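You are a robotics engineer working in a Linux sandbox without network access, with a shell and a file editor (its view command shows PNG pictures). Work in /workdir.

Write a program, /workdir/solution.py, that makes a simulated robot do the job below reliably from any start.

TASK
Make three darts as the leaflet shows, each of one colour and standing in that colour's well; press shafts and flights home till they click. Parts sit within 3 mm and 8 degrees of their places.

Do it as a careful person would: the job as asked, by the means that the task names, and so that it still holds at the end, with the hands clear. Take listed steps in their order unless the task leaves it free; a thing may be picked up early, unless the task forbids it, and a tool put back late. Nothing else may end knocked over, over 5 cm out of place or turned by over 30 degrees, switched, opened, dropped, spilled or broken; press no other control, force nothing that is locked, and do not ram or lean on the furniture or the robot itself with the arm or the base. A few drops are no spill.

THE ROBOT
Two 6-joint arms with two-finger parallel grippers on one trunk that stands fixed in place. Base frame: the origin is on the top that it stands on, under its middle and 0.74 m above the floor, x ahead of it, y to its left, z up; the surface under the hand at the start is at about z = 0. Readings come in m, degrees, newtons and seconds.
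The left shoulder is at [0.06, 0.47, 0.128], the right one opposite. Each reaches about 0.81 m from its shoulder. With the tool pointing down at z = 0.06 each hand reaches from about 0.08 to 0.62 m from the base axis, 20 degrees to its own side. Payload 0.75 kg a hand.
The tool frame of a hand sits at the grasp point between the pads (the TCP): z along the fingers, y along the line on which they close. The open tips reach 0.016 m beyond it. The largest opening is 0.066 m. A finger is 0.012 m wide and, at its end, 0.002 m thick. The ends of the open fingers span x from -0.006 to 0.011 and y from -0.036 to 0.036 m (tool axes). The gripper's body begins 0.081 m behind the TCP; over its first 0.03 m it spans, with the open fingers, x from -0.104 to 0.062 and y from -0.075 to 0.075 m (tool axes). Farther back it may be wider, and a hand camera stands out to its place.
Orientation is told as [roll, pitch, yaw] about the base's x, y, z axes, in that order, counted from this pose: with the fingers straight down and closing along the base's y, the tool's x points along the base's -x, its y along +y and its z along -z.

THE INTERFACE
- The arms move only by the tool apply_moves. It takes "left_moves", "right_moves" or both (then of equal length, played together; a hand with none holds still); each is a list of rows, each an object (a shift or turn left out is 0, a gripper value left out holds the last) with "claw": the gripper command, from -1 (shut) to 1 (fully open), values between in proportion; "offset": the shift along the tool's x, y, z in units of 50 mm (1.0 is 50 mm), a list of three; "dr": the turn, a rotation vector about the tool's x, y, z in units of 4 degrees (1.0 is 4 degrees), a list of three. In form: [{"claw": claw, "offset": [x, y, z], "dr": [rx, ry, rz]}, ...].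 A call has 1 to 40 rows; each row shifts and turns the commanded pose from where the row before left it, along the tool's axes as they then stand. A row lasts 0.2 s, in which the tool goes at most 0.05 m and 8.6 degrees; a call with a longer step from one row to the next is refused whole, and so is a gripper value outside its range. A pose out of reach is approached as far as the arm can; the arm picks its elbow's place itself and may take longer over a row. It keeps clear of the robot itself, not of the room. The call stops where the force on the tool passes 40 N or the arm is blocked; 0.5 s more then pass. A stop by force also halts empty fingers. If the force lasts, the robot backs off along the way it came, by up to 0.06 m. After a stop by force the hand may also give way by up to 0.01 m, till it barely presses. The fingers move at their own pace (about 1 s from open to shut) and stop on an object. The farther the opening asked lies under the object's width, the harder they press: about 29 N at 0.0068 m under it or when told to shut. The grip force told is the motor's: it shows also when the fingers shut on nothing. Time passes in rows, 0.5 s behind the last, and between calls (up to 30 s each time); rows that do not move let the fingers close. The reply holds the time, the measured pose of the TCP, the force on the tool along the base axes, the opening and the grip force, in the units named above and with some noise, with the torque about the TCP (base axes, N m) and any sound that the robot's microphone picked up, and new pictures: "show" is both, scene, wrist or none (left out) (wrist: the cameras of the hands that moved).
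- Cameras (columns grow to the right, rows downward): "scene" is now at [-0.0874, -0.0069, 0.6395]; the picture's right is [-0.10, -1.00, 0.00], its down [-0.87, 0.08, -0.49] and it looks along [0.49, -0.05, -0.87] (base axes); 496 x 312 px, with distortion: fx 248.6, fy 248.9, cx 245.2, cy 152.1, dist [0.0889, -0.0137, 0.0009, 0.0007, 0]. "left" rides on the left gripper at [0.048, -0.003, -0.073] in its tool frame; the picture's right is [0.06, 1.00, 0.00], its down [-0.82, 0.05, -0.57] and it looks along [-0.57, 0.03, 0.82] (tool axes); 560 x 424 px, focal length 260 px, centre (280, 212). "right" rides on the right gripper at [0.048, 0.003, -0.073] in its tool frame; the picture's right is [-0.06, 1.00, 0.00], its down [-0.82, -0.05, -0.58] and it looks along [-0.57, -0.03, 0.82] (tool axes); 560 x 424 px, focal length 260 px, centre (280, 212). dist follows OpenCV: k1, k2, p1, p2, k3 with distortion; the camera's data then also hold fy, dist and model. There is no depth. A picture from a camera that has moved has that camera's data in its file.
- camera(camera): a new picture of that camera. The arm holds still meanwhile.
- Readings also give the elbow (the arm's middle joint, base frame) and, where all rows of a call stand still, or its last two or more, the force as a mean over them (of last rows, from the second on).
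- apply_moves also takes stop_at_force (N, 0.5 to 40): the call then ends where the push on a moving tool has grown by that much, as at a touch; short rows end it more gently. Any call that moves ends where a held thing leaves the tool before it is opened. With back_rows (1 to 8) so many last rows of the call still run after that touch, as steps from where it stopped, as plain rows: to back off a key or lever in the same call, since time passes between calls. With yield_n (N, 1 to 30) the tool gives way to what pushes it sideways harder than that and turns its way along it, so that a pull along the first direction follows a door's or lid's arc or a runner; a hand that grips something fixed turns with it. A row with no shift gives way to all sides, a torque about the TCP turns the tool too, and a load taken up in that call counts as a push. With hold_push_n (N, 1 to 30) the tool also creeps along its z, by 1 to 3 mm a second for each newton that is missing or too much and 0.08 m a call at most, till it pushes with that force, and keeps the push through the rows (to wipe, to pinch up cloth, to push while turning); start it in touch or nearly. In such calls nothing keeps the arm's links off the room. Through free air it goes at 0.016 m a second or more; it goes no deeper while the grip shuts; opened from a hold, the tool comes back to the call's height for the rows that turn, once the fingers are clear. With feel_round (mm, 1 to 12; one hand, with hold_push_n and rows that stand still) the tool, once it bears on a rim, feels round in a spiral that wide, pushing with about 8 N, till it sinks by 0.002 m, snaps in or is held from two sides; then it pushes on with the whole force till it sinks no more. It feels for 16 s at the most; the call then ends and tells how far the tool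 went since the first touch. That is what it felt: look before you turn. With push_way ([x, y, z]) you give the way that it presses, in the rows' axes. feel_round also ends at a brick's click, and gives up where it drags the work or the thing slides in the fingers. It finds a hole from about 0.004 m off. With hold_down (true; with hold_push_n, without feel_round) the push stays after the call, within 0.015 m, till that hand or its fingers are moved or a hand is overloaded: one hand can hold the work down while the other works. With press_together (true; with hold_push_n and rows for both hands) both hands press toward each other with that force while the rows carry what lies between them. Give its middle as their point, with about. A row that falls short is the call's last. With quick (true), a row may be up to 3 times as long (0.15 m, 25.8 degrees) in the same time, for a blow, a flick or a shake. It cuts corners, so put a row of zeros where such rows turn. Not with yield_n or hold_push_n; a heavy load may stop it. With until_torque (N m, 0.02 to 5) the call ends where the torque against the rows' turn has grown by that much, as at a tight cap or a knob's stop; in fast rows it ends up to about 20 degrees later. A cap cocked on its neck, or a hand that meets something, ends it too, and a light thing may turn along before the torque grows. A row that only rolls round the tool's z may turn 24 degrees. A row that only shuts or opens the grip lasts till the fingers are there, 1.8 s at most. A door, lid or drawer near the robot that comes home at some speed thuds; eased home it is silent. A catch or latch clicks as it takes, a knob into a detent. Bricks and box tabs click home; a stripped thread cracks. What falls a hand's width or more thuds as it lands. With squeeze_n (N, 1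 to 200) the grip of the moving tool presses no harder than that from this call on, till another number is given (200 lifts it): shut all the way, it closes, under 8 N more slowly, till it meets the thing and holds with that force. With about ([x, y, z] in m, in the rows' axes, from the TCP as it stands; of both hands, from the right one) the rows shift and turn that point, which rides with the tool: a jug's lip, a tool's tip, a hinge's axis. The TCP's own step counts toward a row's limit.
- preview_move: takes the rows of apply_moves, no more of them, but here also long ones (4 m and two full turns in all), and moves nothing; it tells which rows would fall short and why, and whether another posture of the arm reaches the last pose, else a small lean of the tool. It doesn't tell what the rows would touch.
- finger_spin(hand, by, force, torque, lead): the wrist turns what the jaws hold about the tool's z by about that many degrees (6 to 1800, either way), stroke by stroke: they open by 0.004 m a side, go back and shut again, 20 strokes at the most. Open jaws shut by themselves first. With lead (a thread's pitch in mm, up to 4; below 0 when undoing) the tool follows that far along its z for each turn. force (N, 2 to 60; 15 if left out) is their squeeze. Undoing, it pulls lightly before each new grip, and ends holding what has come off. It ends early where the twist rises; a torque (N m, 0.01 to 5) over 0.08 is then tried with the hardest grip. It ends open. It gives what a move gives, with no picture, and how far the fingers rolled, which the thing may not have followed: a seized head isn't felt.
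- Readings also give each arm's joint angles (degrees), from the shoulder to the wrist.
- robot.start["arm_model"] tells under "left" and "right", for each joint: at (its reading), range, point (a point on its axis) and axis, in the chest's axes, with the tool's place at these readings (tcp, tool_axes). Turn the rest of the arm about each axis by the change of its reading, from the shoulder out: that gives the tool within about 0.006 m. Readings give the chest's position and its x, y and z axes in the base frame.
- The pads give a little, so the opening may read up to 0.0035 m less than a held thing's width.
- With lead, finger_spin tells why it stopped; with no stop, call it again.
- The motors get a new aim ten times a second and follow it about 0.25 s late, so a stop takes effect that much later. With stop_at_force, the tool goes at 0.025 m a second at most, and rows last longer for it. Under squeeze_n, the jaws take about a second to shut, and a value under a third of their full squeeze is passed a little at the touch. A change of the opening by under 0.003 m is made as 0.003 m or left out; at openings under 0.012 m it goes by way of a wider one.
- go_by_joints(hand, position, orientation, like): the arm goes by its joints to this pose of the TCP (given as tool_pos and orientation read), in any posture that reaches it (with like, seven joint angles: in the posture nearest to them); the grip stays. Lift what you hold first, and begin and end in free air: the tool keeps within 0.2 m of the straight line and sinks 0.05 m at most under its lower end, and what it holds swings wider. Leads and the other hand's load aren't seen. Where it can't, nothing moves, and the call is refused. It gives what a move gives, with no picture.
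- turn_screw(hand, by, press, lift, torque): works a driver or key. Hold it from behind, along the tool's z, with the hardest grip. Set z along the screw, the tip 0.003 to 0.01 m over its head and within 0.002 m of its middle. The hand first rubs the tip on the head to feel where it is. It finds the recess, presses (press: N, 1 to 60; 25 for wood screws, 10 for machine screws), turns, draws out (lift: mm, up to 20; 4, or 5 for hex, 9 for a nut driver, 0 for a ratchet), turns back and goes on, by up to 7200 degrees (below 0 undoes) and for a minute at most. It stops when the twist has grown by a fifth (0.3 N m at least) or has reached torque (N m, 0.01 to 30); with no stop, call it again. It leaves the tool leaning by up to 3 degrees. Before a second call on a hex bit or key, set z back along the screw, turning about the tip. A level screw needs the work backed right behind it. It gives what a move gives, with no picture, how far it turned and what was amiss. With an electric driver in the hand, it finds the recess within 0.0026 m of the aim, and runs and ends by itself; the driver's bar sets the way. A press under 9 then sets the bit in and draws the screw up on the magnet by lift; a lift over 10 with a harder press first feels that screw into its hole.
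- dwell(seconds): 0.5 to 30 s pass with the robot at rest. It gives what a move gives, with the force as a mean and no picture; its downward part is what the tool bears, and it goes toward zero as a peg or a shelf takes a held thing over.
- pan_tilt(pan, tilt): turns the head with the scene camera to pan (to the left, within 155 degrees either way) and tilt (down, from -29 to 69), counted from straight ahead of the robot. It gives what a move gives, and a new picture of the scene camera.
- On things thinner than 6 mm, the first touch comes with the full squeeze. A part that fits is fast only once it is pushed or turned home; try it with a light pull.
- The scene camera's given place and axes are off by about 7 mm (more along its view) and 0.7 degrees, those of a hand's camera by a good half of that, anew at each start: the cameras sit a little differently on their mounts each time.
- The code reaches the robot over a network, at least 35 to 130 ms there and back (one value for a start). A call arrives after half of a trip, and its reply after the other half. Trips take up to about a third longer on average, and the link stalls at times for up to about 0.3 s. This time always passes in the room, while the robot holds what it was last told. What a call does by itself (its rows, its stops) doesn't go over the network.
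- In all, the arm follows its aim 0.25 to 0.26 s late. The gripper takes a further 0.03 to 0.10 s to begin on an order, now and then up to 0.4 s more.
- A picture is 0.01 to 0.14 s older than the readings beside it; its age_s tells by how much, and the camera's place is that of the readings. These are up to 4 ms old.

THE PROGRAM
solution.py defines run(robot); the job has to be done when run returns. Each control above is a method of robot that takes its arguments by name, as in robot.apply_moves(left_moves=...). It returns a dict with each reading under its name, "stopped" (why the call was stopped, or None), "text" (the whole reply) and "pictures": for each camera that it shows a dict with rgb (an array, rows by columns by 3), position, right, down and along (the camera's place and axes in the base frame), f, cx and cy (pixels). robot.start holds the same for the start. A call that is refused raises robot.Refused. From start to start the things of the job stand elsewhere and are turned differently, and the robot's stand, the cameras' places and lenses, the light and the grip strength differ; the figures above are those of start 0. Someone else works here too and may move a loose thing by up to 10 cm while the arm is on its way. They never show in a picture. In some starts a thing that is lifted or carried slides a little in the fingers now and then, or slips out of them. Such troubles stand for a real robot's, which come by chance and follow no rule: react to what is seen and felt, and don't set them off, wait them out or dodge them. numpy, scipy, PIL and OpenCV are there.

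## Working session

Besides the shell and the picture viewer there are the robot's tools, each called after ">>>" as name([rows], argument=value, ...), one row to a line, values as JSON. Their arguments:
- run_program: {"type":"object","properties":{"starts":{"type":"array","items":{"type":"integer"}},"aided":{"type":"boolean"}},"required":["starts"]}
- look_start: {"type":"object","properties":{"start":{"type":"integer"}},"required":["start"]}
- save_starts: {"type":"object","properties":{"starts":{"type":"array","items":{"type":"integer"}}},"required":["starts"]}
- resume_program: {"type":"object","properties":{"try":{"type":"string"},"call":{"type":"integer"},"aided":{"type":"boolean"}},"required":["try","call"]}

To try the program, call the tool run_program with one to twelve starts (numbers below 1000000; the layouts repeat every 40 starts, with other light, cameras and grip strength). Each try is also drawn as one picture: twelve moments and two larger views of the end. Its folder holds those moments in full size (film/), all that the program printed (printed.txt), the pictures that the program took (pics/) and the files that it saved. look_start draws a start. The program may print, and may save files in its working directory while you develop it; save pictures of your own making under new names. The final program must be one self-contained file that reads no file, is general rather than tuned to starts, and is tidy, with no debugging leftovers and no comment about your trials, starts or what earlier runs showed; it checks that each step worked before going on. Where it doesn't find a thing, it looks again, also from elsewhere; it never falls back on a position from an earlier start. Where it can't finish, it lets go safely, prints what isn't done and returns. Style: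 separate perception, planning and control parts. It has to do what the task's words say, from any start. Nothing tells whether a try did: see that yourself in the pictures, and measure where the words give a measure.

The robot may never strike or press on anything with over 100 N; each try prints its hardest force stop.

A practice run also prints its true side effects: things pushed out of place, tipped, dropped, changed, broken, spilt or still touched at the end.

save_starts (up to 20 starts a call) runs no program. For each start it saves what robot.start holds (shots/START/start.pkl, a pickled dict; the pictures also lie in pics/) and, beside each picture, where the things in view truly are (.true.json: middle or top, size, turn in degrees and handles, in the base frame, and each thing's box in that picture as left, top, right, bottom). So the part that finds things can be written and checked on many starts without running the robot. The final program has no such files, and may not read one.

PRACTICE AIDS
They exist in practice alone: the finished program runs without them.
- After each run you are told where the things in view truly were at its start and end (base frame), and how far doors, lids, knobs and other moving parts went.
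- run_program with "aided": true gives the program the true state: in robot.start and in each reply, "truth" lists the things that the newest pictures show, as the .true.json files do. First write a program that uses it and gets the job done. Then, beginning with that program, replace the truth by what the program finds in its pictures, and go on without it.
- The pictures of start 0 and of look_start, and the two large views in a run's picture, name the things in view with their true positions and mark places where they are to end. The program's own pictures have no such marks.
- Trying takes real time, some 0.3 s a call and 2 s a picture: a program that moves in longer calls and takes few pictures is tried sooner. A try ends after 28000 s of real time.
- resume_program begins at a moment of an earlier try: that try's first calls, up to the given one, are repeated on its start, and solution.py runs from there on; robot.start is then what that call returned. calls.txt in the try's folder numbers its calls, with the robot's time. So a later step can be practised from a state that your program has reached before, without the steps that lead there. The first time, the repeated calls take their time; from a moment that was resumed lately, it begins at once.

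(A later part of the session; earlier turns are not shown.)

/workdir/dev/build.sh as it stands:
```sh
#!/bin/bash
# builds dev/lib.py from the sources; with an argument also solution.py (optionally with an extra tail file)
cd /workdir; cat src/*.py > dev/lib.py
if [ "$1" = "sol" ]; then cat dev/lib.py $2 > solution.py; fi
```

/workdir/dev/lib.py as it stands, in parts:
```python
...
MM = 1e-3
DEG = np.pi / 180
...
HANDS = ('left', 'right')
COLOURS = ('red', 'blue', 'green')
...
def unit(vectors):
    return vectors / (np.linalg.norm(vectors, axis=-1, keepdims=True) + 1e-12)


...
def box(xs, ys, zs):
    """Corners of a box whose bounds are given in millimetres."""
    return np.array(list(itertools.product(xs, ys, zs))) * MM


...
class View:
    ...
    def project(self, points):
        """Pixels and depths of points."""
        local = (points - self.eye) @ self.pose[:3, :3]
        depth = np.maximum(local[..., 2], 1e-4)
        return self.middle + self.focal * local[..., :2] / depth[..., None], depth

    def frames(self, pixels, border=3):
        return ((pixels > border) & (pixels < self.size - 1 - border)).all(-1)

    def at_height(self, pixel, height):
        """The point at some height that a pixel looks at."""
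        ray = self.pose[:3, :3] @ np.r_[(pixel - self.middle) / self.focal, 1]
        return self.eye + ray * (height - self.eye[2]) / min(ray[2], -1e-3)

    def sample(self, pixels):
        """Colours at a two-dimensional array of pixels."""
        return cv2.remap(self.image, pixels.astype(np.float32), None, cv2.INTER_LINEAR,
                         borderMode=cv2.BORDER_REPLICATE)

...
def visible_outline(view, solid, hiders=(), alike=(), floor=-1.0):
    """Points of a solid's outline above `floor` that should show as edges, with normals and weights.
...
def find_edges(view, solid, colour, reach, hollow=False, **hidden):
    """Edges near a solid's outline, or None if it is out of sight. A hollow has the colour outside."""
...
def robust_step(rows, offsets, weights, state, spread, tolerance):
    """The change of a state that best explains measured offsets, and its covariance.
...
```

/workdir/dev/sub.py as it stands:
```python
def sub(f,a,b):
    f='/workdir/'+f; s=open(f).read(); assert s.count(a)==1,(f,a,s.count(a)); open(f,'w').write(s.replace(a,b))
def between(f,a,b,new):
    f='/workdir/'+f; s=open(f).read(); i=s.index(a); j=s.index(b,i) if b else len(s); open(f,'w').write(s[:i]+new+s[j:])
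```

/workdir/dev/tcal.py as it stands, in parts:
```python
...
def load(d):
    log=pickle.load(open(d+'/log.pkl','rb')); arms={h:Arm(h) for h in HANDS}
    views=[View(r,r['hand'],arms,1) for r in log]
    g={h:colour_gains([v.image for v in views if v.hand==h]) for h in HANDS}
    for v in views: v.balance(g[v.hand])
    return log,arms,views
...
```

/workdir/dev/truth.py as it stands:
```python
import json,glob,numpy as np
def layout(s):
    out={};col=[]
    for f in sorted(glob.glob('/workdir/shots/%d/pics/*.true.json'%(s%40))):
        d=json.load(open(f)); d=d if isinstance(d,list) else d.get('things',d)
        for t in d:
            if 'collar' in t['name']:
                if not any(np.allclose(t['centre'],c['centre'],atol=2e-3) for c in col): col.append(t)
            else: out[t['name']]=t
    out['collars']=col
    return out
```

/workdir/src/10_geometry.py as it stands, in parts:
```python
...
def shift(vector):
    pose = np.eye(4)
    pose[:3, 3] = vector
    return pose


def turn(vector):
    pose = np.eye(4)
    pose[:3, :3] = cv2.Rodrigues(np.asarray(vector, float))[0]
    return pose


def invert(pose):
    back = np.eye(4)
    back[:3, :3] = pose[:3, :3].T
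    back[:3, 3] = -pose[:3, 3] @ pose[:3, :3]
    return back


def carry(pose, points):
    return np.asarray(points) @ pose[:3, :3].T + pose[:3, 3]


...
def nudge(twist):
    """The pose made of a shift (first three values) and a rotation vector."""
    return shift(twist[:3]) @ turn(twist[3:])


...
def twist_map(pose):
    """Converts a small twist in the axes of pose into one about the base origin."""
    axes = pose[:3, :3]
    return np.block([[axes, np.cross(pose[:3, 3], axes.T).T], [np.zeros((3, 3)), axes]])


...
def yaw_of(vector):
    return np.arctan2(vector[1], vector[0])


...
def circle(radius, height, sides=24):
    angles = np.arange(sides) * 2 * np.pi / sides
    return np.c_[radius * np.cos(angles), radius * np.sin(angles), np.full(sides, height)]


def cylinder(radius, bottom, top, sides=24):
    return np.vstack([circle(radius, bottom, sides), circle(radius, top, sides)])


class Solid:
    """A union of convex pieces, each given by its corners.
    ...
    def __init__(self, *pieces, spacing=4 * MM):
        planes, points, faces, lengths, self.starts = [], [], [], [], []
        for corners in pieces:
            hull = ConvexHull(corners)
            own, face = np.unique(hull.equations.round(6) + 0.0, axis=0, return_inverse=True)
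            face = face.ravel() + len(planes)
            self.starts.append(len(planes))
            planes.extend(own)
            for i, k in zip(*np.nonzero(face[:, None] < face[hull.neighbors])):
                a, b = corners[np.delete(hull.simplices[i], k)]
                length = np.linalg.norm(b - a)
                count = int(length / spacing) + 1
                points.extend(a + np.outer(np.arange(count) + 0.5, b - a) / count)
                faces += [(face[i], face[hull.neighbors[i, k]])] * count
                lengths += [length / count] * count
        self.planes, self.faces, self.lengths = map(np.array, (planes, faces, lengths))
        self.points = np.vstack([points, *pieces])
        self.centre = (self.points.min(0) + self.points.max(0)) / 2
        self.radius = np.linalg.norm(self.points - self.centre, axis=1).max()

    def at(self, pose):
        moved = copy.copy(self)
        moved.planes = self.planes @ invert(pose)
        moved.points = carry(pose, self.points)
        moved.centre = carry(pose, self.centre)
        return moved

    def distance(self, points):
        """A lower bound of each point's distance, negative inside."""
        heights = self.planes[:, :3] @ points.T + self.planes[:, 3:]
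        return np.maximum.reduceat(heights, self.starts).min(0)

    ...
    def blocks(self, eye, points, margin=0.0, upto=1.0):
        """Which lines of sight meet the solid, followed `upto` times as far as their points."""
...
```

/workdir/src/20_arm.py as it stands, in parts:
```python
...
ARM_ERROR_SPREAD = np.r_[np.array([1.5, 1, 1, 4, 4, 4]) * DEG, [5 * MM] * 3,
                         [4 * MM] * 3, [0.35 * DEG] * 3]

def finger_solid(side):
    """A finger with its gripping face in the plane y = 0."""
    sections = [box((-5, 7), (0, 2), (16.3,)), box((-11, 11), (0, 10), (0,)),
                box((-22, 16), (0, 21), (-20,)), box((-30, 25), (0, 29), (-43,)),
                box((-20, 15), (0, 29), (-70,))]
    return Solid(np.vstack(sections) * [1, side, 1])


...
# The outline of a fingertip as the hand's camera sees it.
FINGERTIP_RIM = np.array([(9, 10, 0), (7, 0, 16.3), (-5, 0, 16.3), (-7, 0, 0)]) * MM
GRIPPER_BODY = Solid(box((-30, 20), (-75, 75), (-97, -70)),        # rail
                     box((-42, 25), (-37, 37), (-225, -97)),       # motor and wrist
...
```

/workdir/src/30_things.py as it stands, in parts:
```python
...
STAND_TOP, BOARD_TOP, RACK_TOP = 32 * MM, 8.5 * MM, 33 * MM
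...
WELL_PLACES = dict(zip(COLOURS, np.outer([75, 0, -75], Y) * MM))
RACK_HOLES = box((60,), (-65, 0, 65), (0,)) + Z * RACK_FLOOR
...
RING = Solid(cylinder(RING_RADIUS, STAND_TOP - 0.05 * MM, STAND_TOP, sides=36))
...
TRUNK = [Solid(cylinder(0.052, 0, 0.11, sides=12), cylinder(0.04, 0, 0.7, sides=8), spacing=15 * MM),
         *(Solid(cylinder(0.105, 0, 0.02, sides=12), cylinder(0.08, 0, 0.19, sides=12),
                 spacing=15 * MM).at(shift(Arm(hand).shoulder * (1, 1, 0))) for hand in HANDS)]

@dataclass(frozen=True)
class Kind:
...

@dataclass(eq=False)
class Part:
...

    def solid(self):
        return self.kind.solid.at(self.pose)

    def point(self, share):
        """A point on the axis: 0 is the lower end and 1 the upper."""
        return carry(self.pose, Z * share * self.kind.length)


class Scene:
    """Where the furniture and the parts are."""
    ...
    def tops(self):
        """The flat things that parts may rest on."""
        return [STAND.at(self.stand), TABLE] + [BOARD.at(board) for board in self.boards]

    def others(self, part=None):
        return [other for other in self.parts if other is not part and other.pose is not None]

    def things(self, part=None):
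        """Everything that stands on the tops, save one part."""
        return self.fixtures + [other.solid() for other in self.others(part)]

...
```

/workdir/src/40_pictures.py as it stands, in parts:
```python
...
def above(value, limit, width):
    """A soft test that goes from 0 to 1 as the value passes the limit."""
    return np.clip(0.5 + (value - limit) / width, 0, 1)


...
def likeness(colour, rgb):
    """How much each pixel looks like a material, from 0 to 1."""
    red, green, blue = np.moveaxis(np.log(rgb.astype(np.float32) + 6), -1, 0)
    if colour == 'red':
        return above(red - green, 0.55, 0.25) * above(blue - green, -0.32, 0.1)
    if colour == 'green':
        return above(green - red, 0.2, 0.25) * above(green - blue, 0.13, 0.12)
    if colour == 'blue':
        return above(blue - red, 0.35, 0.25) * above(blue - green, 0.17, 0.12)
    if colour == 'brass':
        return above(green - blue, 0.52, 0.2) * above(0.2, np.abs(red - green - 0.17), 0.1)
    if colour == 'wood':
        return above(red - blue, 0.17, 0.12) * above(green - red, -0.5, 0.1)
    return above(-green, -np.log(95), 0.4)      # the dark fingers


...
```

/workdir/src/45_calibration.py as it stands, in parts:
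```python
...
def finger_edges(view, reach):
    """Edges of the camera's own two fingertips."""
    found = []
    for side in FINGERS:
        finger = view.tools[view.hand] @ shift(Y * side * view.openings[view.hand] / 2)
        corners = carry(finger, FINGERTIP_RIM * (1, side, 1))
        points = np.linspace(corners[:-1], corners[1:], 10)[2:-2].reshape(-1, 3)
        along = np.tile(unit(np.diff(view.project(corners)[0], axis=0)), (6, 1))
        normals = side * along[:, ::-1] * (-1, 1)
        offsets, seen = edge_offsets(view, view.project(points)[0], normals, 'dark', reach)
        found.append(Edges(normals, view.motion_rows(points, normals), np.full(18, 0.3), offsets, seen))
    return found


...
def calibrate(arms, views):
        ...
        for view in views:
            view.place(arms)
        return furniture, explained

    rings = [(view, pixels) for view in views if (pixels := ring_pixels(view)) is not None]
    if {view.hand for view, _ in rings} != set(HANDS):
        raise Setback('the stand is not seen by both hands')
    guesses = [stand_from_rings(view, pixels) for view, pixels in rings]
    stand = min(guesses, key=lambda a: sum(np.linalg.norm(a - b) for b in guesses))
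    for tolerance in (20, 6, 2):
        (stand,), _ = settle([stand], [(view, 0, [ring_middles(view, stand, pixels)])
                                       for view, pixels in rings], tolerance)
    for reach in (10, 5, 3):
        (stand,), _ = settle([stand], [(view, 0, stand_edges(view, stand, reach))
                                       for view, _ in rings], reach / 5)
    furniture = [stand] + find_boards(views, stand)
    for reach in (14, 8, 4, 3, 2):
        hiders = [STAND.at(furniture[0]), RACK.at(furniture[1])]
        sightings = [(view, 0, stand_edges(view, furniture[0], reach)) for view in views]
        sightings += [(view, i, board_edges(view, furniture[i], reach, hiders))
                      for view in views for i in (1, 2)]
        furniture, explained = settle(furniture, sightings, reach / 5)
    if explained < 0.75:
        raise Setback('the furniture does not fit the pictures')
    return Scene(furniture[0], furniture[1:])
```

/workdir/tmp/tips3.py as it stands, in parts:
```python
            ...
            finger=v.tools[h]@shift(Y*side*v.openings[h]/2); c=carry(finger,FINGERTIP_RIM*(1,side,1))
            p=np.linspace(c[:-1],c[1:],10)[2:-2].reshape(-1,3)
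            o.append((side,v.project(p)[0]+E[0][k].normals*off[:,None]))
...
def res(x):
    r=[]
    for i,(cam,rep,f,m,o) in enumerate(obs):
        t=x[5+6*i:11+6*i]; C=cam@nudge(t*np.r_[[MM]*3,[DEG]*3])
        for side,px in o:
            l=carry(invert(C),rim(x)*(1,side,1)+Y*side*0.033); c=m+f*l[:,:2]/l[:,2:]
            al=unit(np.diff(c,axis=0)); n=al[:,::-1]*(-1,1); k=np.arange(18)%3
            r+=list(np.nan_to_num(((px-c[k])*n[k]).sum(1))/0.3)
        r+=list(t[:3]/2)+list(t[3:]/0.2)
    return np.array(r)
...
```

```bash
cd /workdir && cat > tmp/e.py <<'E'
from sub import *
between('src/20_arm.py','FINGERTIP_RIM =','GRIPPER_BODY =','''FINGERTIP_RIM = np.array([(11.4, 10, 0), (8.9, 0, 16.5), (-1.6, 0, 16.5), (-4.5, 0, 0)]) * MM
''')
sub('src/20_arm.py','box((-5, 7), (0, 2), (16.3,)), box((-11, 11), (0, 10), (0,)),','box((-3.5, 9), (0, 2), (16.3,)), box((-8, 12), (0, 10), (0,)),')
sub('src/20_arm.py','box((-22, 16), (0, 21), (-20,))','box((-18, 17), (0, 21), (-20,))')
sub('src/20_arm.py','[4 * MM] * 3, [0.35','np.array([2.2, 2.2, 4.5]) * MM, [0.35')
sub('src/45_calibration.py','''        points = np.linspace(corners[:-1], corners[1:], 10)[2:-2].reshape(-1, 3)
        along = np.tile(unit(np.diff(view.project(corners)[0], axis=0)), (6, 1))
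''','''        points = np.linspace(corners[:-1], corners[1:], 10)[2:-3].reshape(-1, 3)
        along = np.tile(unit(np.diff(view.project(corners)[0], axis=0)), (5, 1))
''')
sub('src/45_calibration.py','np.full(18, 0.3)','np.full(15, 0.3)')
sub('src/45_calibration.py','''                      for view in views for i in (1, 2)]
''','''                      for view in views for i in (1, 2)]
        sightings += [(view, None, finger_edges(view, reach)) for view in views]
''')
sub('src/45_calibration.py','''    stand = min(guesses, key=lambda a: sum(np.linalg.norm(a - b) for b in guesses))
''','''    stand = min(guesses, key=lambda a: sum(np.linalg.norm(a - b) for b in guesses))
    rings = [ring for ring, guess in zip(rings, guesses) if np.linalg.norm((guess - stand)[:, 3]) < 0.16]
''')
sub('tmp/tips3.py','10)[2:-2]','10)[2:-3]'); sub('tmp/tips3.py','arange(18)','arange(15)'); sub('tmp/tips3.py','[:,:36]','[:,:30]')
E
PYTHONPATH=dev python tmp/e.py && dev/build.sh && python dev/tcal.py runs/015_start*;  python tmp/tips3.py 2>&1 | grep -v -i -e warn -e nanmed
```

```text
5_start0 lllrrrr 3.0s [100 100 100  99  99  87  96  97  94  91  88] [-0.1 -3.3 -0.6] [ 3.1 -2.6 -1. ] [-2.5 -3.8 -1. ]
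     l [-0.5  0.4 -0.7  0.  -0.8  0.2] [-0.6 -0.5  0.4 -0.2 -2.6 -3.8] [ 0.  -0.5 -0.5]
     r [-0.4  0.2 -0.1 -0.7  1.8 -3.6] [0.6 0.5 0.4 1.1 0.8 2.8] [-0.1 -0.4  0.7]
_start10 lllllrrrrr 3.2s [100 100 100  99  98  86  98  98  95  92  89] [-3.4  1.4 -0. ] [-5.   1.8  0.2] [-2.8  0.7  0.3]
     l [ 0.2  0.3 -0.3  0.1  2.3 -1.9] [ 0.6  0.7  0.7  1.2 -0.4  0.1] [ 0.1  0.3 -0.2]
     r [ 0.7  0.4 -0.4 -1.4  0.7  1.2] [-0.6 -0.7  0.1  0.5 -2.7  0.2] [ 0.3  0.1 -0.5]
_start11 lllrrrrr 3.1s [100 100 100  99  99  86  96  97  93  90  87] [ 0.8  1.3 -0.2] [-1.   1.1  0.5] [1.3 0.4 0.6]
     l [ 0.2  0.1 -0.3  0.2  0.8 -5.3] [ 0.4  0.1  0.   1.2 -1.5  1.7] [-0.4 -0.2 -0.3]
     r [ 0.3  0.5 -0.8 -0.6  0.   8. ] [-0.4 -0.1 -0.2 -1.8  0.1 -0.1] [-0.2  0.1 -0.2]
5_start2 lllrrrrr 3.0s [100 100  98  99  98  86  97  97  95  92  89] [-5.1 -1.7 -0.1] [-5.7 -0.4  0.3] [-6.3 -1.8  0.3]
     l [-0.4  0.2 -0.1  0.9  2.   0.6] [ 0.7 -0.8  1.   1.3 -1.1 -1.1] [ 0.5  0.5 -0.2]
     r [ 1.4  0.4 -0.1 -4.6  1.7 -1.3] [-0.7  0.8 -0.4 -0.4 -2.   5. ] [ 0.1 -0.  -1.2]
5_start3 lllrrrr 3.0s [100 100 100  99  98  88  97  98  94  92  89] [ 0.9 -2.3 -0.5] [ 2.  -2.1 -0.4] [-0.6 -2.3 -0.4]
     l [-0.8  0.2  0.   1.4 -0.9 -5. ] [-0.4 -1.   1.4  2.4  0.2 -4.9] [-0.5 -0.2  0.2]
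     r [ 0.2 -0.1  0.3 -1.6  0.5 -0.4] [ 0.4  1.   0.5 -2.7  2.6  3.5] [-0.1 -0.1 -0.2]
5_start5 llllrrrrr 3.1s [100 100 100  98  98  86  96  97  94  91  88] [ 1.   2.8 -0.3] [0.1 3.4 0. ] [0.8 2.1 0.1]
     l [ 0.2  0.1  0.  -0.  -0.4  0.9] [-0.4  1.9  1.3  0.9 -2.5 -1.4] [-0.  -0.4 -0.3]
     r [-0.8  0.3 -0.3  2.7 -0.   0.7] [ 0.4 -1.9  0.8 -4.4  1.6  4.3] [ 0.2 -0.1 -0.2]
5_start6 lllrrrrr 3.0s [100 100 100  99  99  87  97  98  95  91  88] [-1.6  1.3  0.9] [-4.4  2.2  0.4] [1.3 1.1 0.5]
     l [ 0.4 -0.   0.   0.2  1.8  2.5] [ 0.4  1.2  0.5  1.4  2.1 11.2] [-0.2  0.3 -0.1]
     r [ 0.2 -0.   0.   1.1 -0.9 -3.2] [-0.4 -1.2  0.5  3.6 -2.   5.7] [ 0.6 -0.1 -0.1]
5_start7 llllrrr 3.1s [100 100 100 100  98  89  96  98  95  92  90] [ 0.9 -1.9 -0.5] [ 0.8 -1.9  0. ] [ 0.3 -1.6  0.1]
     l [ 0.4 -0.2  0.2 -1.7 -0.6  2.7] [ 0.2  1.6  0.9  0.3 -3.4  3.6] [ 0.  -0.2 -0.1]
     r [-0.   0.3 -0.7  0.1  1.1 -1.9] [-0.2 -1.6 -0.5  0.2 -1.3 -3.6] [0.  0.  0.4]
5_start8 lllrrrrr 3.1s [100 100 100  99  98  88  97  98  94  92  90] [2.4 1.7 0.2] [1.3 1.9 0.1] [2.8 1.  0.2]
     l [-1.4  0.7 -1.2  4.6  1.4 -2.5] [-0.2 -1.2 -0.6 -0.4  0.9  1.9] [ 0.1 -0.1 -0.3]
     r [ 1.1  0.4 -0.2 -2.7 -0.6  3.2] [0.2 1.2 1.  2.3 1.4 5.4] [-0.  -0.1 -0.2]
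5_start9 llllrrrrr 3.2s [100 100 100  99  99  86  98  99  95  92  89] [-1.1 -2.4 -0.3] [-0.4 -1.4 -0.2] [-2.1 -3.6 -0.3]
     l [-1.   0.2 -0.   2.8 -0.2 -2.2] [ 0.1 -2.9  1.   0.1 -1.1  4. ] [-0.1  0.1  0.2]
     r [ 1.2  0.4 -0.1 -4.8  1.1  1.9] [-0.1  2.9  0.  -1.5  1.6 -1.5] [ 0.6  0.3 -0.4]
[11.35  8.87 -1.65 -4.44  0.06]
[-0.08 -0.11  0.15  0.    0.03  0.12] [0.48 0.42 0.38 0.04 0.25 0.37]
0.31134484439046406 [ 0.11  0.04 -0.17  0.04  0.01 -0.1  -0.01  0.01 -0.07 -0.08 -0.06  0.   -0.05 -0.02 -0.06  0.13 -0.01  0.04  0.11 -0.06  0.05  0.   -0.02 -0.    0.03 -0.03  0.03  0.02  0.    0.07]
[ 0.16 -0.57  1.8   0.05  0.   -0.06] [1.56 1.83 3.77 0.29 0.37 0.26]
```

```bash
cd /workdir && cat > tmp/e.py <<'E'
from sub import *
sub('src/10_geometry.py','''        self.points = np.vstack([points, *pieces])
''','''        self.points = np.vstack([points, *pieces])
        self.piece_ends = len(points) + np.cumsum([0] + [len(corners) for corners in pieces])
''')
sub('src/10_geometry.py','''    def distance(self, points):''','''    def pieces(self):
        return np.split(self.points, self.piece_ends)[1:-1]

    def distance(self, points):''')
between('src/30_things.py','@dataclass(frozen=True)','@dataclass(eq=False)','''@dataclass(frozen=True, eq=False)
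class Kind:
    """The shape of a kind of part."""
    name: str
    radius: float
    length: float
    solid: Solid


def make_kind(name, radius, length, *extras):
    return Kind(name, radius, length, Solid(cylinder(radius, 0, length), *extras, spacing=2 * MM))


FIN = np.array([(r, y, z) for r, z in ((5, 2), (17.3, 14), (19.6, 32), (5, 32))
                for y in (-0.6, 0.6)]) * MM
NOSE = make_kind('nose', 8.7 * MM, 28 * MM)
SHAFT = make_kind('shaft', 3 * MM, 120 * MM)
COLLAR = make_kind('collar', 7.25 * MM, 11 * MM)
FLIGHT = make_kind('flight', 5.65 * MM, 52 * MM, *(carry(turn(Z * k * 120 * DEG), FIN) for k in range(3)))


''')
sub('src/30_things.py','''    def solid(self):
        return self.kind.solid.at(self.pose)
''','''    def solid(self):
        return self.kind.solid.at(self.pose)

    def stands(self):
        return abs(self.pose[2, 2]) > 0.8
''')
E
PYTHONPATH=dev python tmp/e.py; cat > src/50_parts.py <<'E'
# =============================================================================
# Perception: the parts
# =============================================================================

@dataclass(eq=False)
class Fit:
    """A pose of a part that is being fitted to pictures.

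    The pose may differ from `start` by a twist about `pivot` of the size `spread`.
    For a part in a hand, both are given in that hand's tool frame.
    """
    part: Part
    start: np.ndarray
    pivot: np.ndarray
    spread: np.ndarray
    hand: str = None
    state: np.ndarray = field(default_factory=lambda: np.zeros(6))
    outline: dict = field(default_factory=dict)     # per view: how much of it should show
    matched: dict = field(default_factory=dict)     # per view: how much of it does show

    def carrier(self, view):
        return view.tools[self.hand] if self.hand else np.eye(4)

    def pose(self):
        return self.pivot @ nudge(self.state) @ invert(self.pivot) @ self.start

    def solid(self, view):
        return self.part.kind.solid.at(self.carrier(view) @ self.pose())

    def support(self, views=None):
        """The share of the visible outline that the pictures bear out."""
        views = views or list(self.outline)
        return (sum(self.matched.get(view, 0) for view in views)
                / (sum(self.outline.get(view, 0) for view in views) + 2))


def resting_fit(part, pose, slack=4 * MM):
    """A fit for a part that stands or lies on something."""
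    axis = pose[:3, 2]
    if abs(axis[2]) > 0.8:
        lean = (0.7 if part.kind in (NOSE, COLLAR) and not part.dart else 3) * DEG
        spin = 15 * DEG if part.kind is FLIGHT else 1e-6
        return Fit(part, pose, shift(pose[:3, 3]), np.array([slack, slack, 0.7 * MM, lean, lean, spin]))
    pivot = shift(carry(pose, Z * part.kind.length / 2)) @ turn(Z * yaw_of(axis))
    rise, roll, pitch = (3, 12, 6) if part.kind is FLIGHT else (0.7, 1e-6, 2)
    return Fit(part, pose, pivot, np.array([slack, slack, rise * MM, roll * DEG, pitch * DEG, 15 * DEG]))


def refine(fits, views, scene, reaches=(5, 3, 2, 2)):
    """Fits poses jointly to the edges in the views, and returns their states' covariance.

    Each view may be a little shifted and may show things a little too wide.
    """
    fitted = [fit.part for fit in fits]
    still = [(part.colour, part.solid()) for part in scene.others() if part not in fitted]
    furniture = scene.fixtures + [top.at(shift(-Z * MM)) for top in scene.tops()]
    middle = fits[0].solid(views[-1]).centre
    wobbles = [0.25 + 0.5 * MM * view.focal / np.linalg.norm(middle - view.eye) for view in views]
    spread = np.concatenate([fit.spread for fit in fits] + [(size, size, 0.3) for size in wobbles])
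    state = np.zeros(len(spread))
    state[:6 * len(fits)] = np.concatenate([fit.state for fit in fits])
    covariance = np.diag(spread ** 2)
    for reach in reaches:
        sightings = []
        for (j, view), (i, fit) in itertools.product(enumerate(views), enumerate(fits)):
            around = still + [(other.part.colour, other.solid(view)) for other in fits if other is not fit]
            edges = find_edges(view, fit.solid(view), fit.part.colour, reach + wobbles[j],
                               hiders=furniture + [solid for _, solid in around],
                               alike=[solid for colour, solid in around if colour == fit.part.colour])
            if edges:
                rows = np.zeros((len(edges.weights), len(spread)))
                pivot = fit.carrier(view) @ fit.pivot @ shift(fit.state[:3])
                rows[:, 6 * i:6 * i + 6] = edges.rows @ twist_map(pivot)
                own = slice(6 * len(fits) + 3 * j, 6 * len(fits) + 3 * j + 3)
                rows[:, own] = np.c_[edges.normals, np.ones(len(rows))]
                sightings.append((fit, view, edges, rows, edges.offsets - rows[:, own] @ state[own]))
        for fit in fits:
            fit.outline, fit.matched = {}, {}
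        if not sightings:
            break
        step, covariance = robust_step(
            np.vstack([rows for *_, rows, _ in sightings]),
            np.concatenate([offsets for *_, offsets in sightings]),
            np.concatenate([edges.weights * edges.found for _, _, edges, _, _ in sightings]),
            state, spread, reach / 4)
        state += step
        for i, fit in enumerate(fits):
            fit.state = state[6 * i:6 * i + 6].copy()
        for fit, view, edges, rows, offsets in sightings:
            fit.outline[view] = edges.weights.sum()
            fit.matched[view] = edges.weights @ (edges.found & (np.abs(offsets - rows @ step) < 1.2))
    return covariance[:6 * len(fits), :6 * len(fits)]


def silhouette(view, solid, corner, shape):
    """The pixels that a solid covers in a window of the picture."""
    mask = np.zeros(shape, np.uint8)
    for corners in solid.pieces():
        pixels = np.clip(view.project(corners)[0] - corner, -2000, 2000)
        cv2.fillConvexPoly(mask, cv2.convexHull((pixels * 8).round().astype(np.int32)), 1, shift=3)
    return mask.astype(bool)


def resting_turns(kind):
    """The ways in which a kind of part may be turned when it rests on a level top."""
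    yaws = np.arange(0, 360 if kind is FLIGHT else 180, 5 if kind is SHAFT else 15) * DEG
    if kind is FLIGHT:
        turns = [turn(Y * 85 * DEG) @ turn(Z * roll * DEG) for roll in (0, 30, 60, 90)]
    else:
        turns = [turn(Y * 90 * DEG)]
    return [turn(Z * yaw) @ lying for yaw in yaws for lying in turns] + [np.eye(4)] * (kind in (NOSE, COLLAR))


def poses_for_blob(view, blob, kind, scene):
    """Resting poses of a kind of part that would look like a blob, the likeliest first."""
    corner = blob.min(0) - 25
    patch = np.zeros(np.ptp(blob, axis=0)[::-1] + 51, bool)
    patch[tuple((blob - corner).T[::-1])] = True
    rated = []
    for turned in resting_turns(kind):
        solid = kind.solid.at(turned)
        middle = carry(turned, Z * kind.length * (0.44 if kind is FLIGHT else 0.5))
        for floor in (0.0, BOARD_TOP, STAND_TOP):
            place = view.at_height(blob.mean(0), floor + middle[2] - solid.points[:, 2].min())
            if any(scene.floor(place + aside * 6 * MM) == floor for aside in (X, Y, -X, -Y)):
                covered = silhouette(view, solid.at(shift(place - middle)), corner, patch.shape)
                rated.append(((covered & patch).sum() / (covered | patch).sum(), floor,
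                              shift(place - middle) @ turned))
    chosen = []
    for overlap, floor, pose in sorted(rated, key=lambda entry: -entry[0]):
        if overlap > 0.3 and all(floor != other_floor or np.abs(pose - other)[:3, :3].max() > 0.6
                                 for other_floor, other in chosen):
            chosen.append((floor, pose))
    return [pose for _, pose in chosen[:3]]


def is_explained(view, blob, colour, scene):
    """Whether a blob shows something known, or something beyond the working area."""
    points = np.array([view.at_height(pixel, -MM) for pixel in blob[::len(blob) // 12]])
    known = [scene.leaflet] + [part.solid() for part in scene.others() if part.colour == colour]
    if colour in COLOURS:
        known.append(RING.at(scene.stand @ shift(WELL_PLACES[colour])))
    covered = np.any([solid.blocks(view.eye, points, 2 * MM) for solid in known + TRUNK + view.hands], axis=0)
    outside = (np.abs(points[:, :2] - (0.3, 0)) > (0.42, 0.64)).any(1)
    size = np.ptp(blob, axis=0).max() / view.focal * np.linalg.norm(points.mean(0) - view.eye)
    return (covered | outside).mean() > 0.6 or not 6 * MM < size < 0.2


def is_convincing(fit):
    """Whether two views, or one near one, show most of a fitted outline."""
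    good = [fit.matched[view] for view in fit.outline if fit.support([view]) > 0.5]
    return fit.support() > 0.5 and (len(good) > 1 or sum(good) > 14)


def find_parts(scene, views):
    """Looks in the views for the parts whose places are not known."""
    def accept(fits, source=None):
        for fit in fits:
            if source:
                refine([fit], [source], scene, (4, 3))
            if not source or fit.support() > 0.35:
                refine([fit], views, scene)
        best = max(fits, key=lambda fit: sum(fit.matched.values()) * fit.support(), default=None)
        if best and is_convincing(best):
            best.part.pose, best.part.views = best.pose(), list(best.outline)

    for part in scene.parts:
        if part.pose is None and part.kind is SHAFT:
            accept([resting_fit(part, scene.boards[0] @ shift(hole), 1.5 * MM) for hole in RACK_HOLES])
    for colour in (*COLOURS, 'brass'):
        blobs = [(view, blob) for view in views for blob in view.blobs(colour)
                 if view.frames(blob, 1).all()]
        for view, blob in sorted(blobs, key=lambda entry: -len(entry[1])):
            missing = {part.kind: part for part in scene.parts if part.colour == colour and part.pose is None}
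            if missing and not is_explained(view, blob, colour, scene):
                accept([resting_fit(part, pose) for part in missing.values()
                        for pose in poses_for_blob(view, blob, part.kind, scene)], view)


def hole_evidence(nose, scene):
    """Positive if the pictures show the dark hole at the nose's upper end, negative at the lower."""
    evidence = 0.0
    for view, (share, sign) in itertools.product(nose.views, ((1, 1), (0, -1))):
        face = nose.pose @ shift(Z * share * NOSE.length)
        points = carry(face, np.vstack([circle(1.5 * MM, 0, 8), circle(6.3 * MM, 0, 8)]))
        sight = view.eye - face[:3, 3]
        size = view.focal * NOSE.radius * sign * (face[:3, 2] @ sight) / (sight @ sight)
        pixels = view.project(points)[0]
        hiders = view.hands + scene.things(nose) + [top.at(shift(-Z * MM)) for top in scene.tops()]
        if size > 2.5 and view.frames(pixels).all() and not any(
                solid.blocks(view.eye, points).any() for solid in hiders):
            middle, rim = np.log(view.sample(pixels.reshape(2, 8, 2)).mean(2) + 6)
            evidence += sign * min(size, 10) * np.clip(np.median(rim) - middle.mean() - 0.15, -0.15, 0.15)
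    return evidence


E
cat > dev/tparts.py <<'E'
from tcal import *
def loadcal(d):
    log,arms,views=load(d); err,stand,boards=pickle.load(open(d+'/cal.pkl','rb'))
    for h in HANDS: arms[h].error=err[h]
    for v in views: v.place(arms)
    return log,arms,views,Scene(stand,boards)
def crop(v,solids,centre,R=30,S=4):
    c=v.project(centre)[0]; M=np.array([[S,0,(R-c[0])*S],[0,S,(R-c[1])*S]])
    t=cv2.warpAffine(v.image[...,::-1],M,(2*R*S,2*R*S),flags=cv2.INTER_CUBIC)
    for so in solids:
        p,_,_=visible_outline(v,so)
        for q in v.project(p)[0]: cv2.circle(t,tuple((M@np.r_[q,1]).round().astype(int).tolist()),1,(255,255,255),-1)
    return t
def sheet(tiles,n,f='tmp/m.png'):
    tiles=list(tiles)
    while len(tiles)%n: tiles.append(tiles[0]*0)
    cv2.imwrite('/workdir/'+f,np.vstack([np.hstack(tiles[i:i+n]) for i in range(0,len(tiles),n)]))
if __name__=='__main__':
  for d in sys.argv[1:]:
    log,arms,views,sc=loadcal(d); t=time.time(); find_parts(sc,views); t=time.time()-t
    T={}
    for r in log:
        for x in r['truth']: T[(x['name'],tuple(np.round(x['centre'],2)))]=x
    G=[P[:2,3]-[x for x in T.values() if x['name']==n][0]['centre'][:2] for P,n in zip([sc.stand]+sc.boards,('dart stand','shaft board','flight board'))]
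    pos=np.array([P[:2,3] for P in [sc.stand]+sc.boards])
    print(d[-8:],'%.1fs'%t,end=' ')
    for p in sc.parts:
        if p.pose is None: print('\n  MISSING',p); continue
        s=p.solid(); c=[x for x in T.values() if p.kind.name in x['name'] and p.colour in x['name']]
        e=min((s.centre-x['centre'] for x in c),key=np.linalg.norm) if p.kind is not FLIGHT else min((p.point(0.5)-x['centre'] for x in c),key=np.linalg.norm)
        w=1/np.linalg.norm(pos-s.centre[:2],axis=1)**2; e[:2]-=w@G/w.sum()
        f=resting_fit(p,p.pose); refine([f],p.views,sc,(2,))
        print('%s%s%s %.1f/%.0f%%'%(p.colour[0],p.kind.name[0].upper(),'' if p.stands() else '_',np.linalg.norm(e)*1000,100*f.support())+(' h%.1f'%hole_evidence(p,sc) if p.kind is NOSE else ''),end='| ')
    print()
    pickle.dump([p.pose for p in sc.parts],open(d+'/parts.pkl','wb'))
E
dev/build.sh; python dev/tparts.py runs/015_start*
```

```text
5_start0 3.5s rN 0.8/95% h3.3| bN 3.0/98% h4.9| gN 2.0/93% h5.1| rS 1.3/91%| bS 2.0/95%| gS 1.4/93%| bC_ 1.5/81%| bC_ 1.7/84%| bC_ 1.2/61%| rF_ 4.0/83%| bF_ 4.0/86%| gF_ 4.4/90%| 
_start10 3.2s rN 1.0/98% h3.7| bN 1.5/99% h4.2| gN 1.1/97% h6.1| rS 1.2/89%| bS 0.8/92%| gS 0.9/88%| bC_ 2.8/71%| bC 1.2/78%| bC 2.5/70%| rF_ 3.3/89%| bF_ 3.6/86%| gF_ 3.6/87%| 
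_start11 3.7s rN 2.1/99% h4.0| bN_ 0.8/85% h0.5| gN 0.9/93% h3.7| rS 1.7/92%| bS 0.6/91%| gS 1.1/83%| bC_ 3.0/49%| bC_ 1.4/79%| bC_ 0.9/82%| rF_ 3.2/91%| bF_ 3.2/92%| gF_ 5.3/76%| 
5_start2 3.2s rN 1.3/98% h3.1| bN_ 0.8/94% h0.2| gN 0.8/94% h2.4| rS 0.8/89%| bS 0.7/93%| gS 0.8/88%| bC_ 1.8/80%| bC_ 2.4/61%| bC_ 1.3/65%| rF_ 3.3/88%| bF_ 3.2/91%| gF_ 2.4/87%| 
5_start3 3.6s rN 2.4/98% h2.5| bN 1.0/96% h4.7| gN_ 1.2/91% h0.0| rS 1.5/93%| bS 0.9/92%| gS 1.4/89%| bC_ 1.7/80%| bC_ 1.5/61%| bC_ 0.3/68%| rF_ 3.5/76%| bF_ 3.3/92%| gF_ 3.7/88%| 
5_start5 3.7s rN 1.8/99% h4.2| bN 0.9/97% h4.0| gN 1.6/99% h5.2| rS 1.2/85%| bS 1.1/93%| gS 1.2/89%| bC_ 1.7/77%| bC_ 1.3/60%| bC 1.1/84%| rF_ 3.6/73%| bF_ 2.9/88%| gF_ 3.7/85%| 
5_start6 3.4s rN 1.9/99% h6.0| bN_ 1.5/94% h-0.8| gN 1.8/93% h3.1| rS 1.2/88%| bS 1.1/93%| gS 0.9/93%| bC_ 1.5/70%| bC_ 2.5/72%| bC_ 0.6/68%| rF_ 3.5/81%| bF_ 3.7/89%| gF_ 3.8/87%| 
5_start7 3.3s rN 0.9/95% h3.9| bN 1.2/94% h5.3| gN 2.6/99% h3.4| rS 1.2/84%| bS 1.3/90%| gS 1.1/90%| bC_ 1.9/52%| bC_ 1.2/88%| bC_ 1.6/69%| rF_ 2.8/83%| bF_ 3.7/84%| gF_ 2.4/88%| 
5_start8 3.5s rN 0.8/97% h2.4| bN 1.0/97% h3.9| gN 1.0/99% h4.3| rS 1.3/87%| bS 1.1/89%| gS 0.9/87%| bC_ 1.7/74%| bC_ 3.2/61%| bC_ 1.3/82%| rF_ 3.7/83%| bF_ 3.7/89%| gF_ 2.9/87%| 
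5_start9 3.7s rN 1.1/96% h3.6| bN 2.3/98% h5.5| gN 0.8/94% h1.4| rS 1.0/88%| bS 1.4/93%| gS 1.2/91%| bC_ 2.5/54%| bC_ 1.1/84%| bC_ 1.1/76%| rF_ 2.7/88%| bF_ 3.4/89%| gF_ 4.3/81%| 
```

```bash
cd /workdir && cat > tmp/cc.py <<'E'
import sys; sys.path.insert(0,'dev')
from tparts import *
kind=globals()[sys.argv[1]]; R=int(sys.argv[2]); S=int(sys.argv[3]); tiles=[]
for s in sys.argv[4:]:
    d='runs/015_start'+s
    log,arms,views,sc=loadcal(d)
    for p,pose in zip(sc.parts,pickle.load(open(d+'/parts.pkl','rb'))): p.pose=pose
    T={}
    for r in log:
        for x in r['truth']: T[(x['name'],tuple(np.round(x['centre'],2)))]=x
    for p in sc.parts:
        if p.kind is kind:
            so=p.solid(); tr=min(T.values(),key=lambda x:np.linalg.norm(so.centre-x['centre']))
            vs=sorted(views,key=lambda v:-visible_outline(v,so)[2].sum())[:4]
            for k,v in enumerate(vs):
                t=crop(v,[so],so.centre,R,S); tiles.append(t)
                if k==0: cv2.putText(t,'%s %s %s'%(s,'S' if p.stands() else 'L',np.round(np.array(tr['size'])*1000).astype(int)),(2,14),0,0.5,(0,0,255),2)
sheet(tiles,12)
E
python tmp/cc.py COLLAR 18 4 0 2 3 5 6 7 8 9
```

```text
(no output)
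```

View /workdir/tmp/m.png

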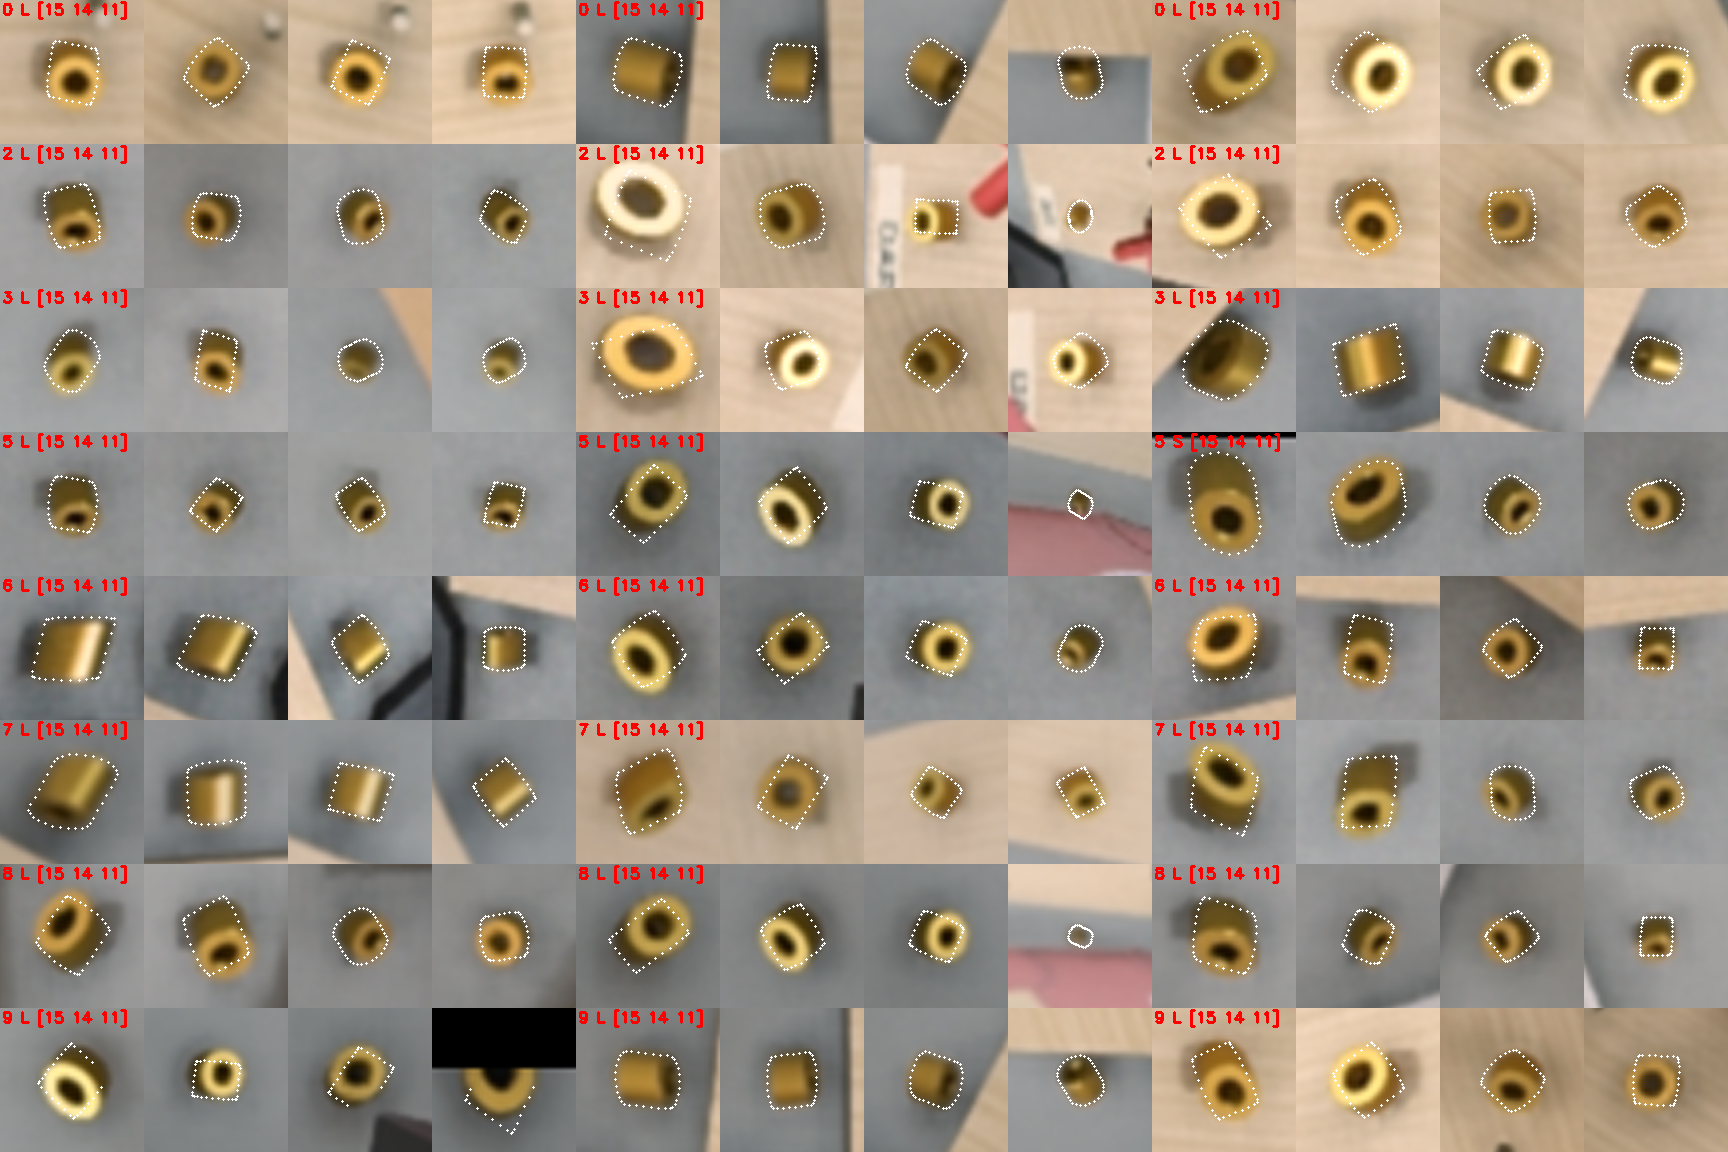

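```bash
cd /workdir && cat > tmp/e.py <<'E'
from sub import *
sub('src/40_pictures.py','''above(green - blue, 0.52, 0.2) * above(0.2, np.abs(red - green - 0.17), 0.1)''','''above(2 * green - blue - red, 0.23, 0.2) * above(0.24, np.abs(red - green - 0.2), 0.08)''')
between('src/50_parts.py','    chosen = []','def is_explained','''    chosen = []
    for overlap, floor, pose in sorted(rated, key=lambda entry: (entry[2][2, 2] < 0.9, -entry[0])):
        if overlap > 0.3 and all(floor != other_floor or np.abs(pose - other)[:3, :3].max() > 0.6
                                 for other_floor, other in chosen):
            chosen.append((floor, pose))
    return [pose for _, pose in chosen[:4]]


''')
sub('src/50_parts.py','that would look like a blob, the likeliest first.','that would look like a blob: standing, and the likeliest lying.')
E
PYTHONPATH=dev python tmp/e.py; dev/build.sh; python dev/tparts.py runs/015_start* | sed 's/rN.*gS[^|]*|//'; python tmp/cc.py COLLAR 18 4 0 2 3 5 6 7 10 11
```

```text
5_start0 4.1s  bC 1.5/85%| bC_ 1.8/86%| bC 1.9/83%| rF_ 4.0/83%| bF_ 4.0/86%| gF_ 4.4/90%| 
_start10 3.8s  bC_ 2.1/85%| bC 1.3/91%| bC 2.0/82%| rF_ 3.3/89%| bF_ 3.6/86%| gF_ 3.6/87%| 
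_start11 4.1s  bC_ 1.2/86%| bC 1.4/93%| bC 4.1/65%| rF_ 3.2/91%| bF_ 3.2/92%| gF_ 5.3/76%| 
5_start2 3.7s  bC_ 1.8/87%| bC 2.1/71%| bC 1.4/86%| rF_ 3.3/88%| bF_ 3.2/91%| gF_ 2.4/87%| 
5_start3 3.9s  bC 1.5/85%| bC_ 0.3/77%| bC 2.5/82%| rF_ 3.5/76%| bF_ 3.3/92%| gF_ 3.7/88%| 
5_start5 4.0s  bC_ 1.6/86%| bC 1.5/76%| bC 1.1/89%| rF_ 3.6/73%| bF_ 2.9/88%| gF_ 3.7/85%| 
5_start6 3.9s  bC_ 1.6/82%| bC 1.1/84%| bC 1.7/90%| rF_ 3.5/81%| bF_ 3.7/89%| gF_ 3.8/87%| 
5_start7 3.9s  bC_ 1.6/74%| bC 1.6/91%| bC 0.9/84%| rF_ 2.8/83%| bF_ 3.7/84%| gF_ 2.4/88%| 
5_start8 4.2s  bC_ 2.1/84%| bC 0.9/88%| bC 1.9/82%| rF_ 3.7/83%| bF_ 3.7/89%| gF_ 2.9/87%| 
5_start9 4.1s  bC_ 1.1/88%| bC 2.0/87%| bC 1.2/84%| rF_ 2.7/88%| bF_ 3.4/89%| gF_ 4.3/81%| 
```

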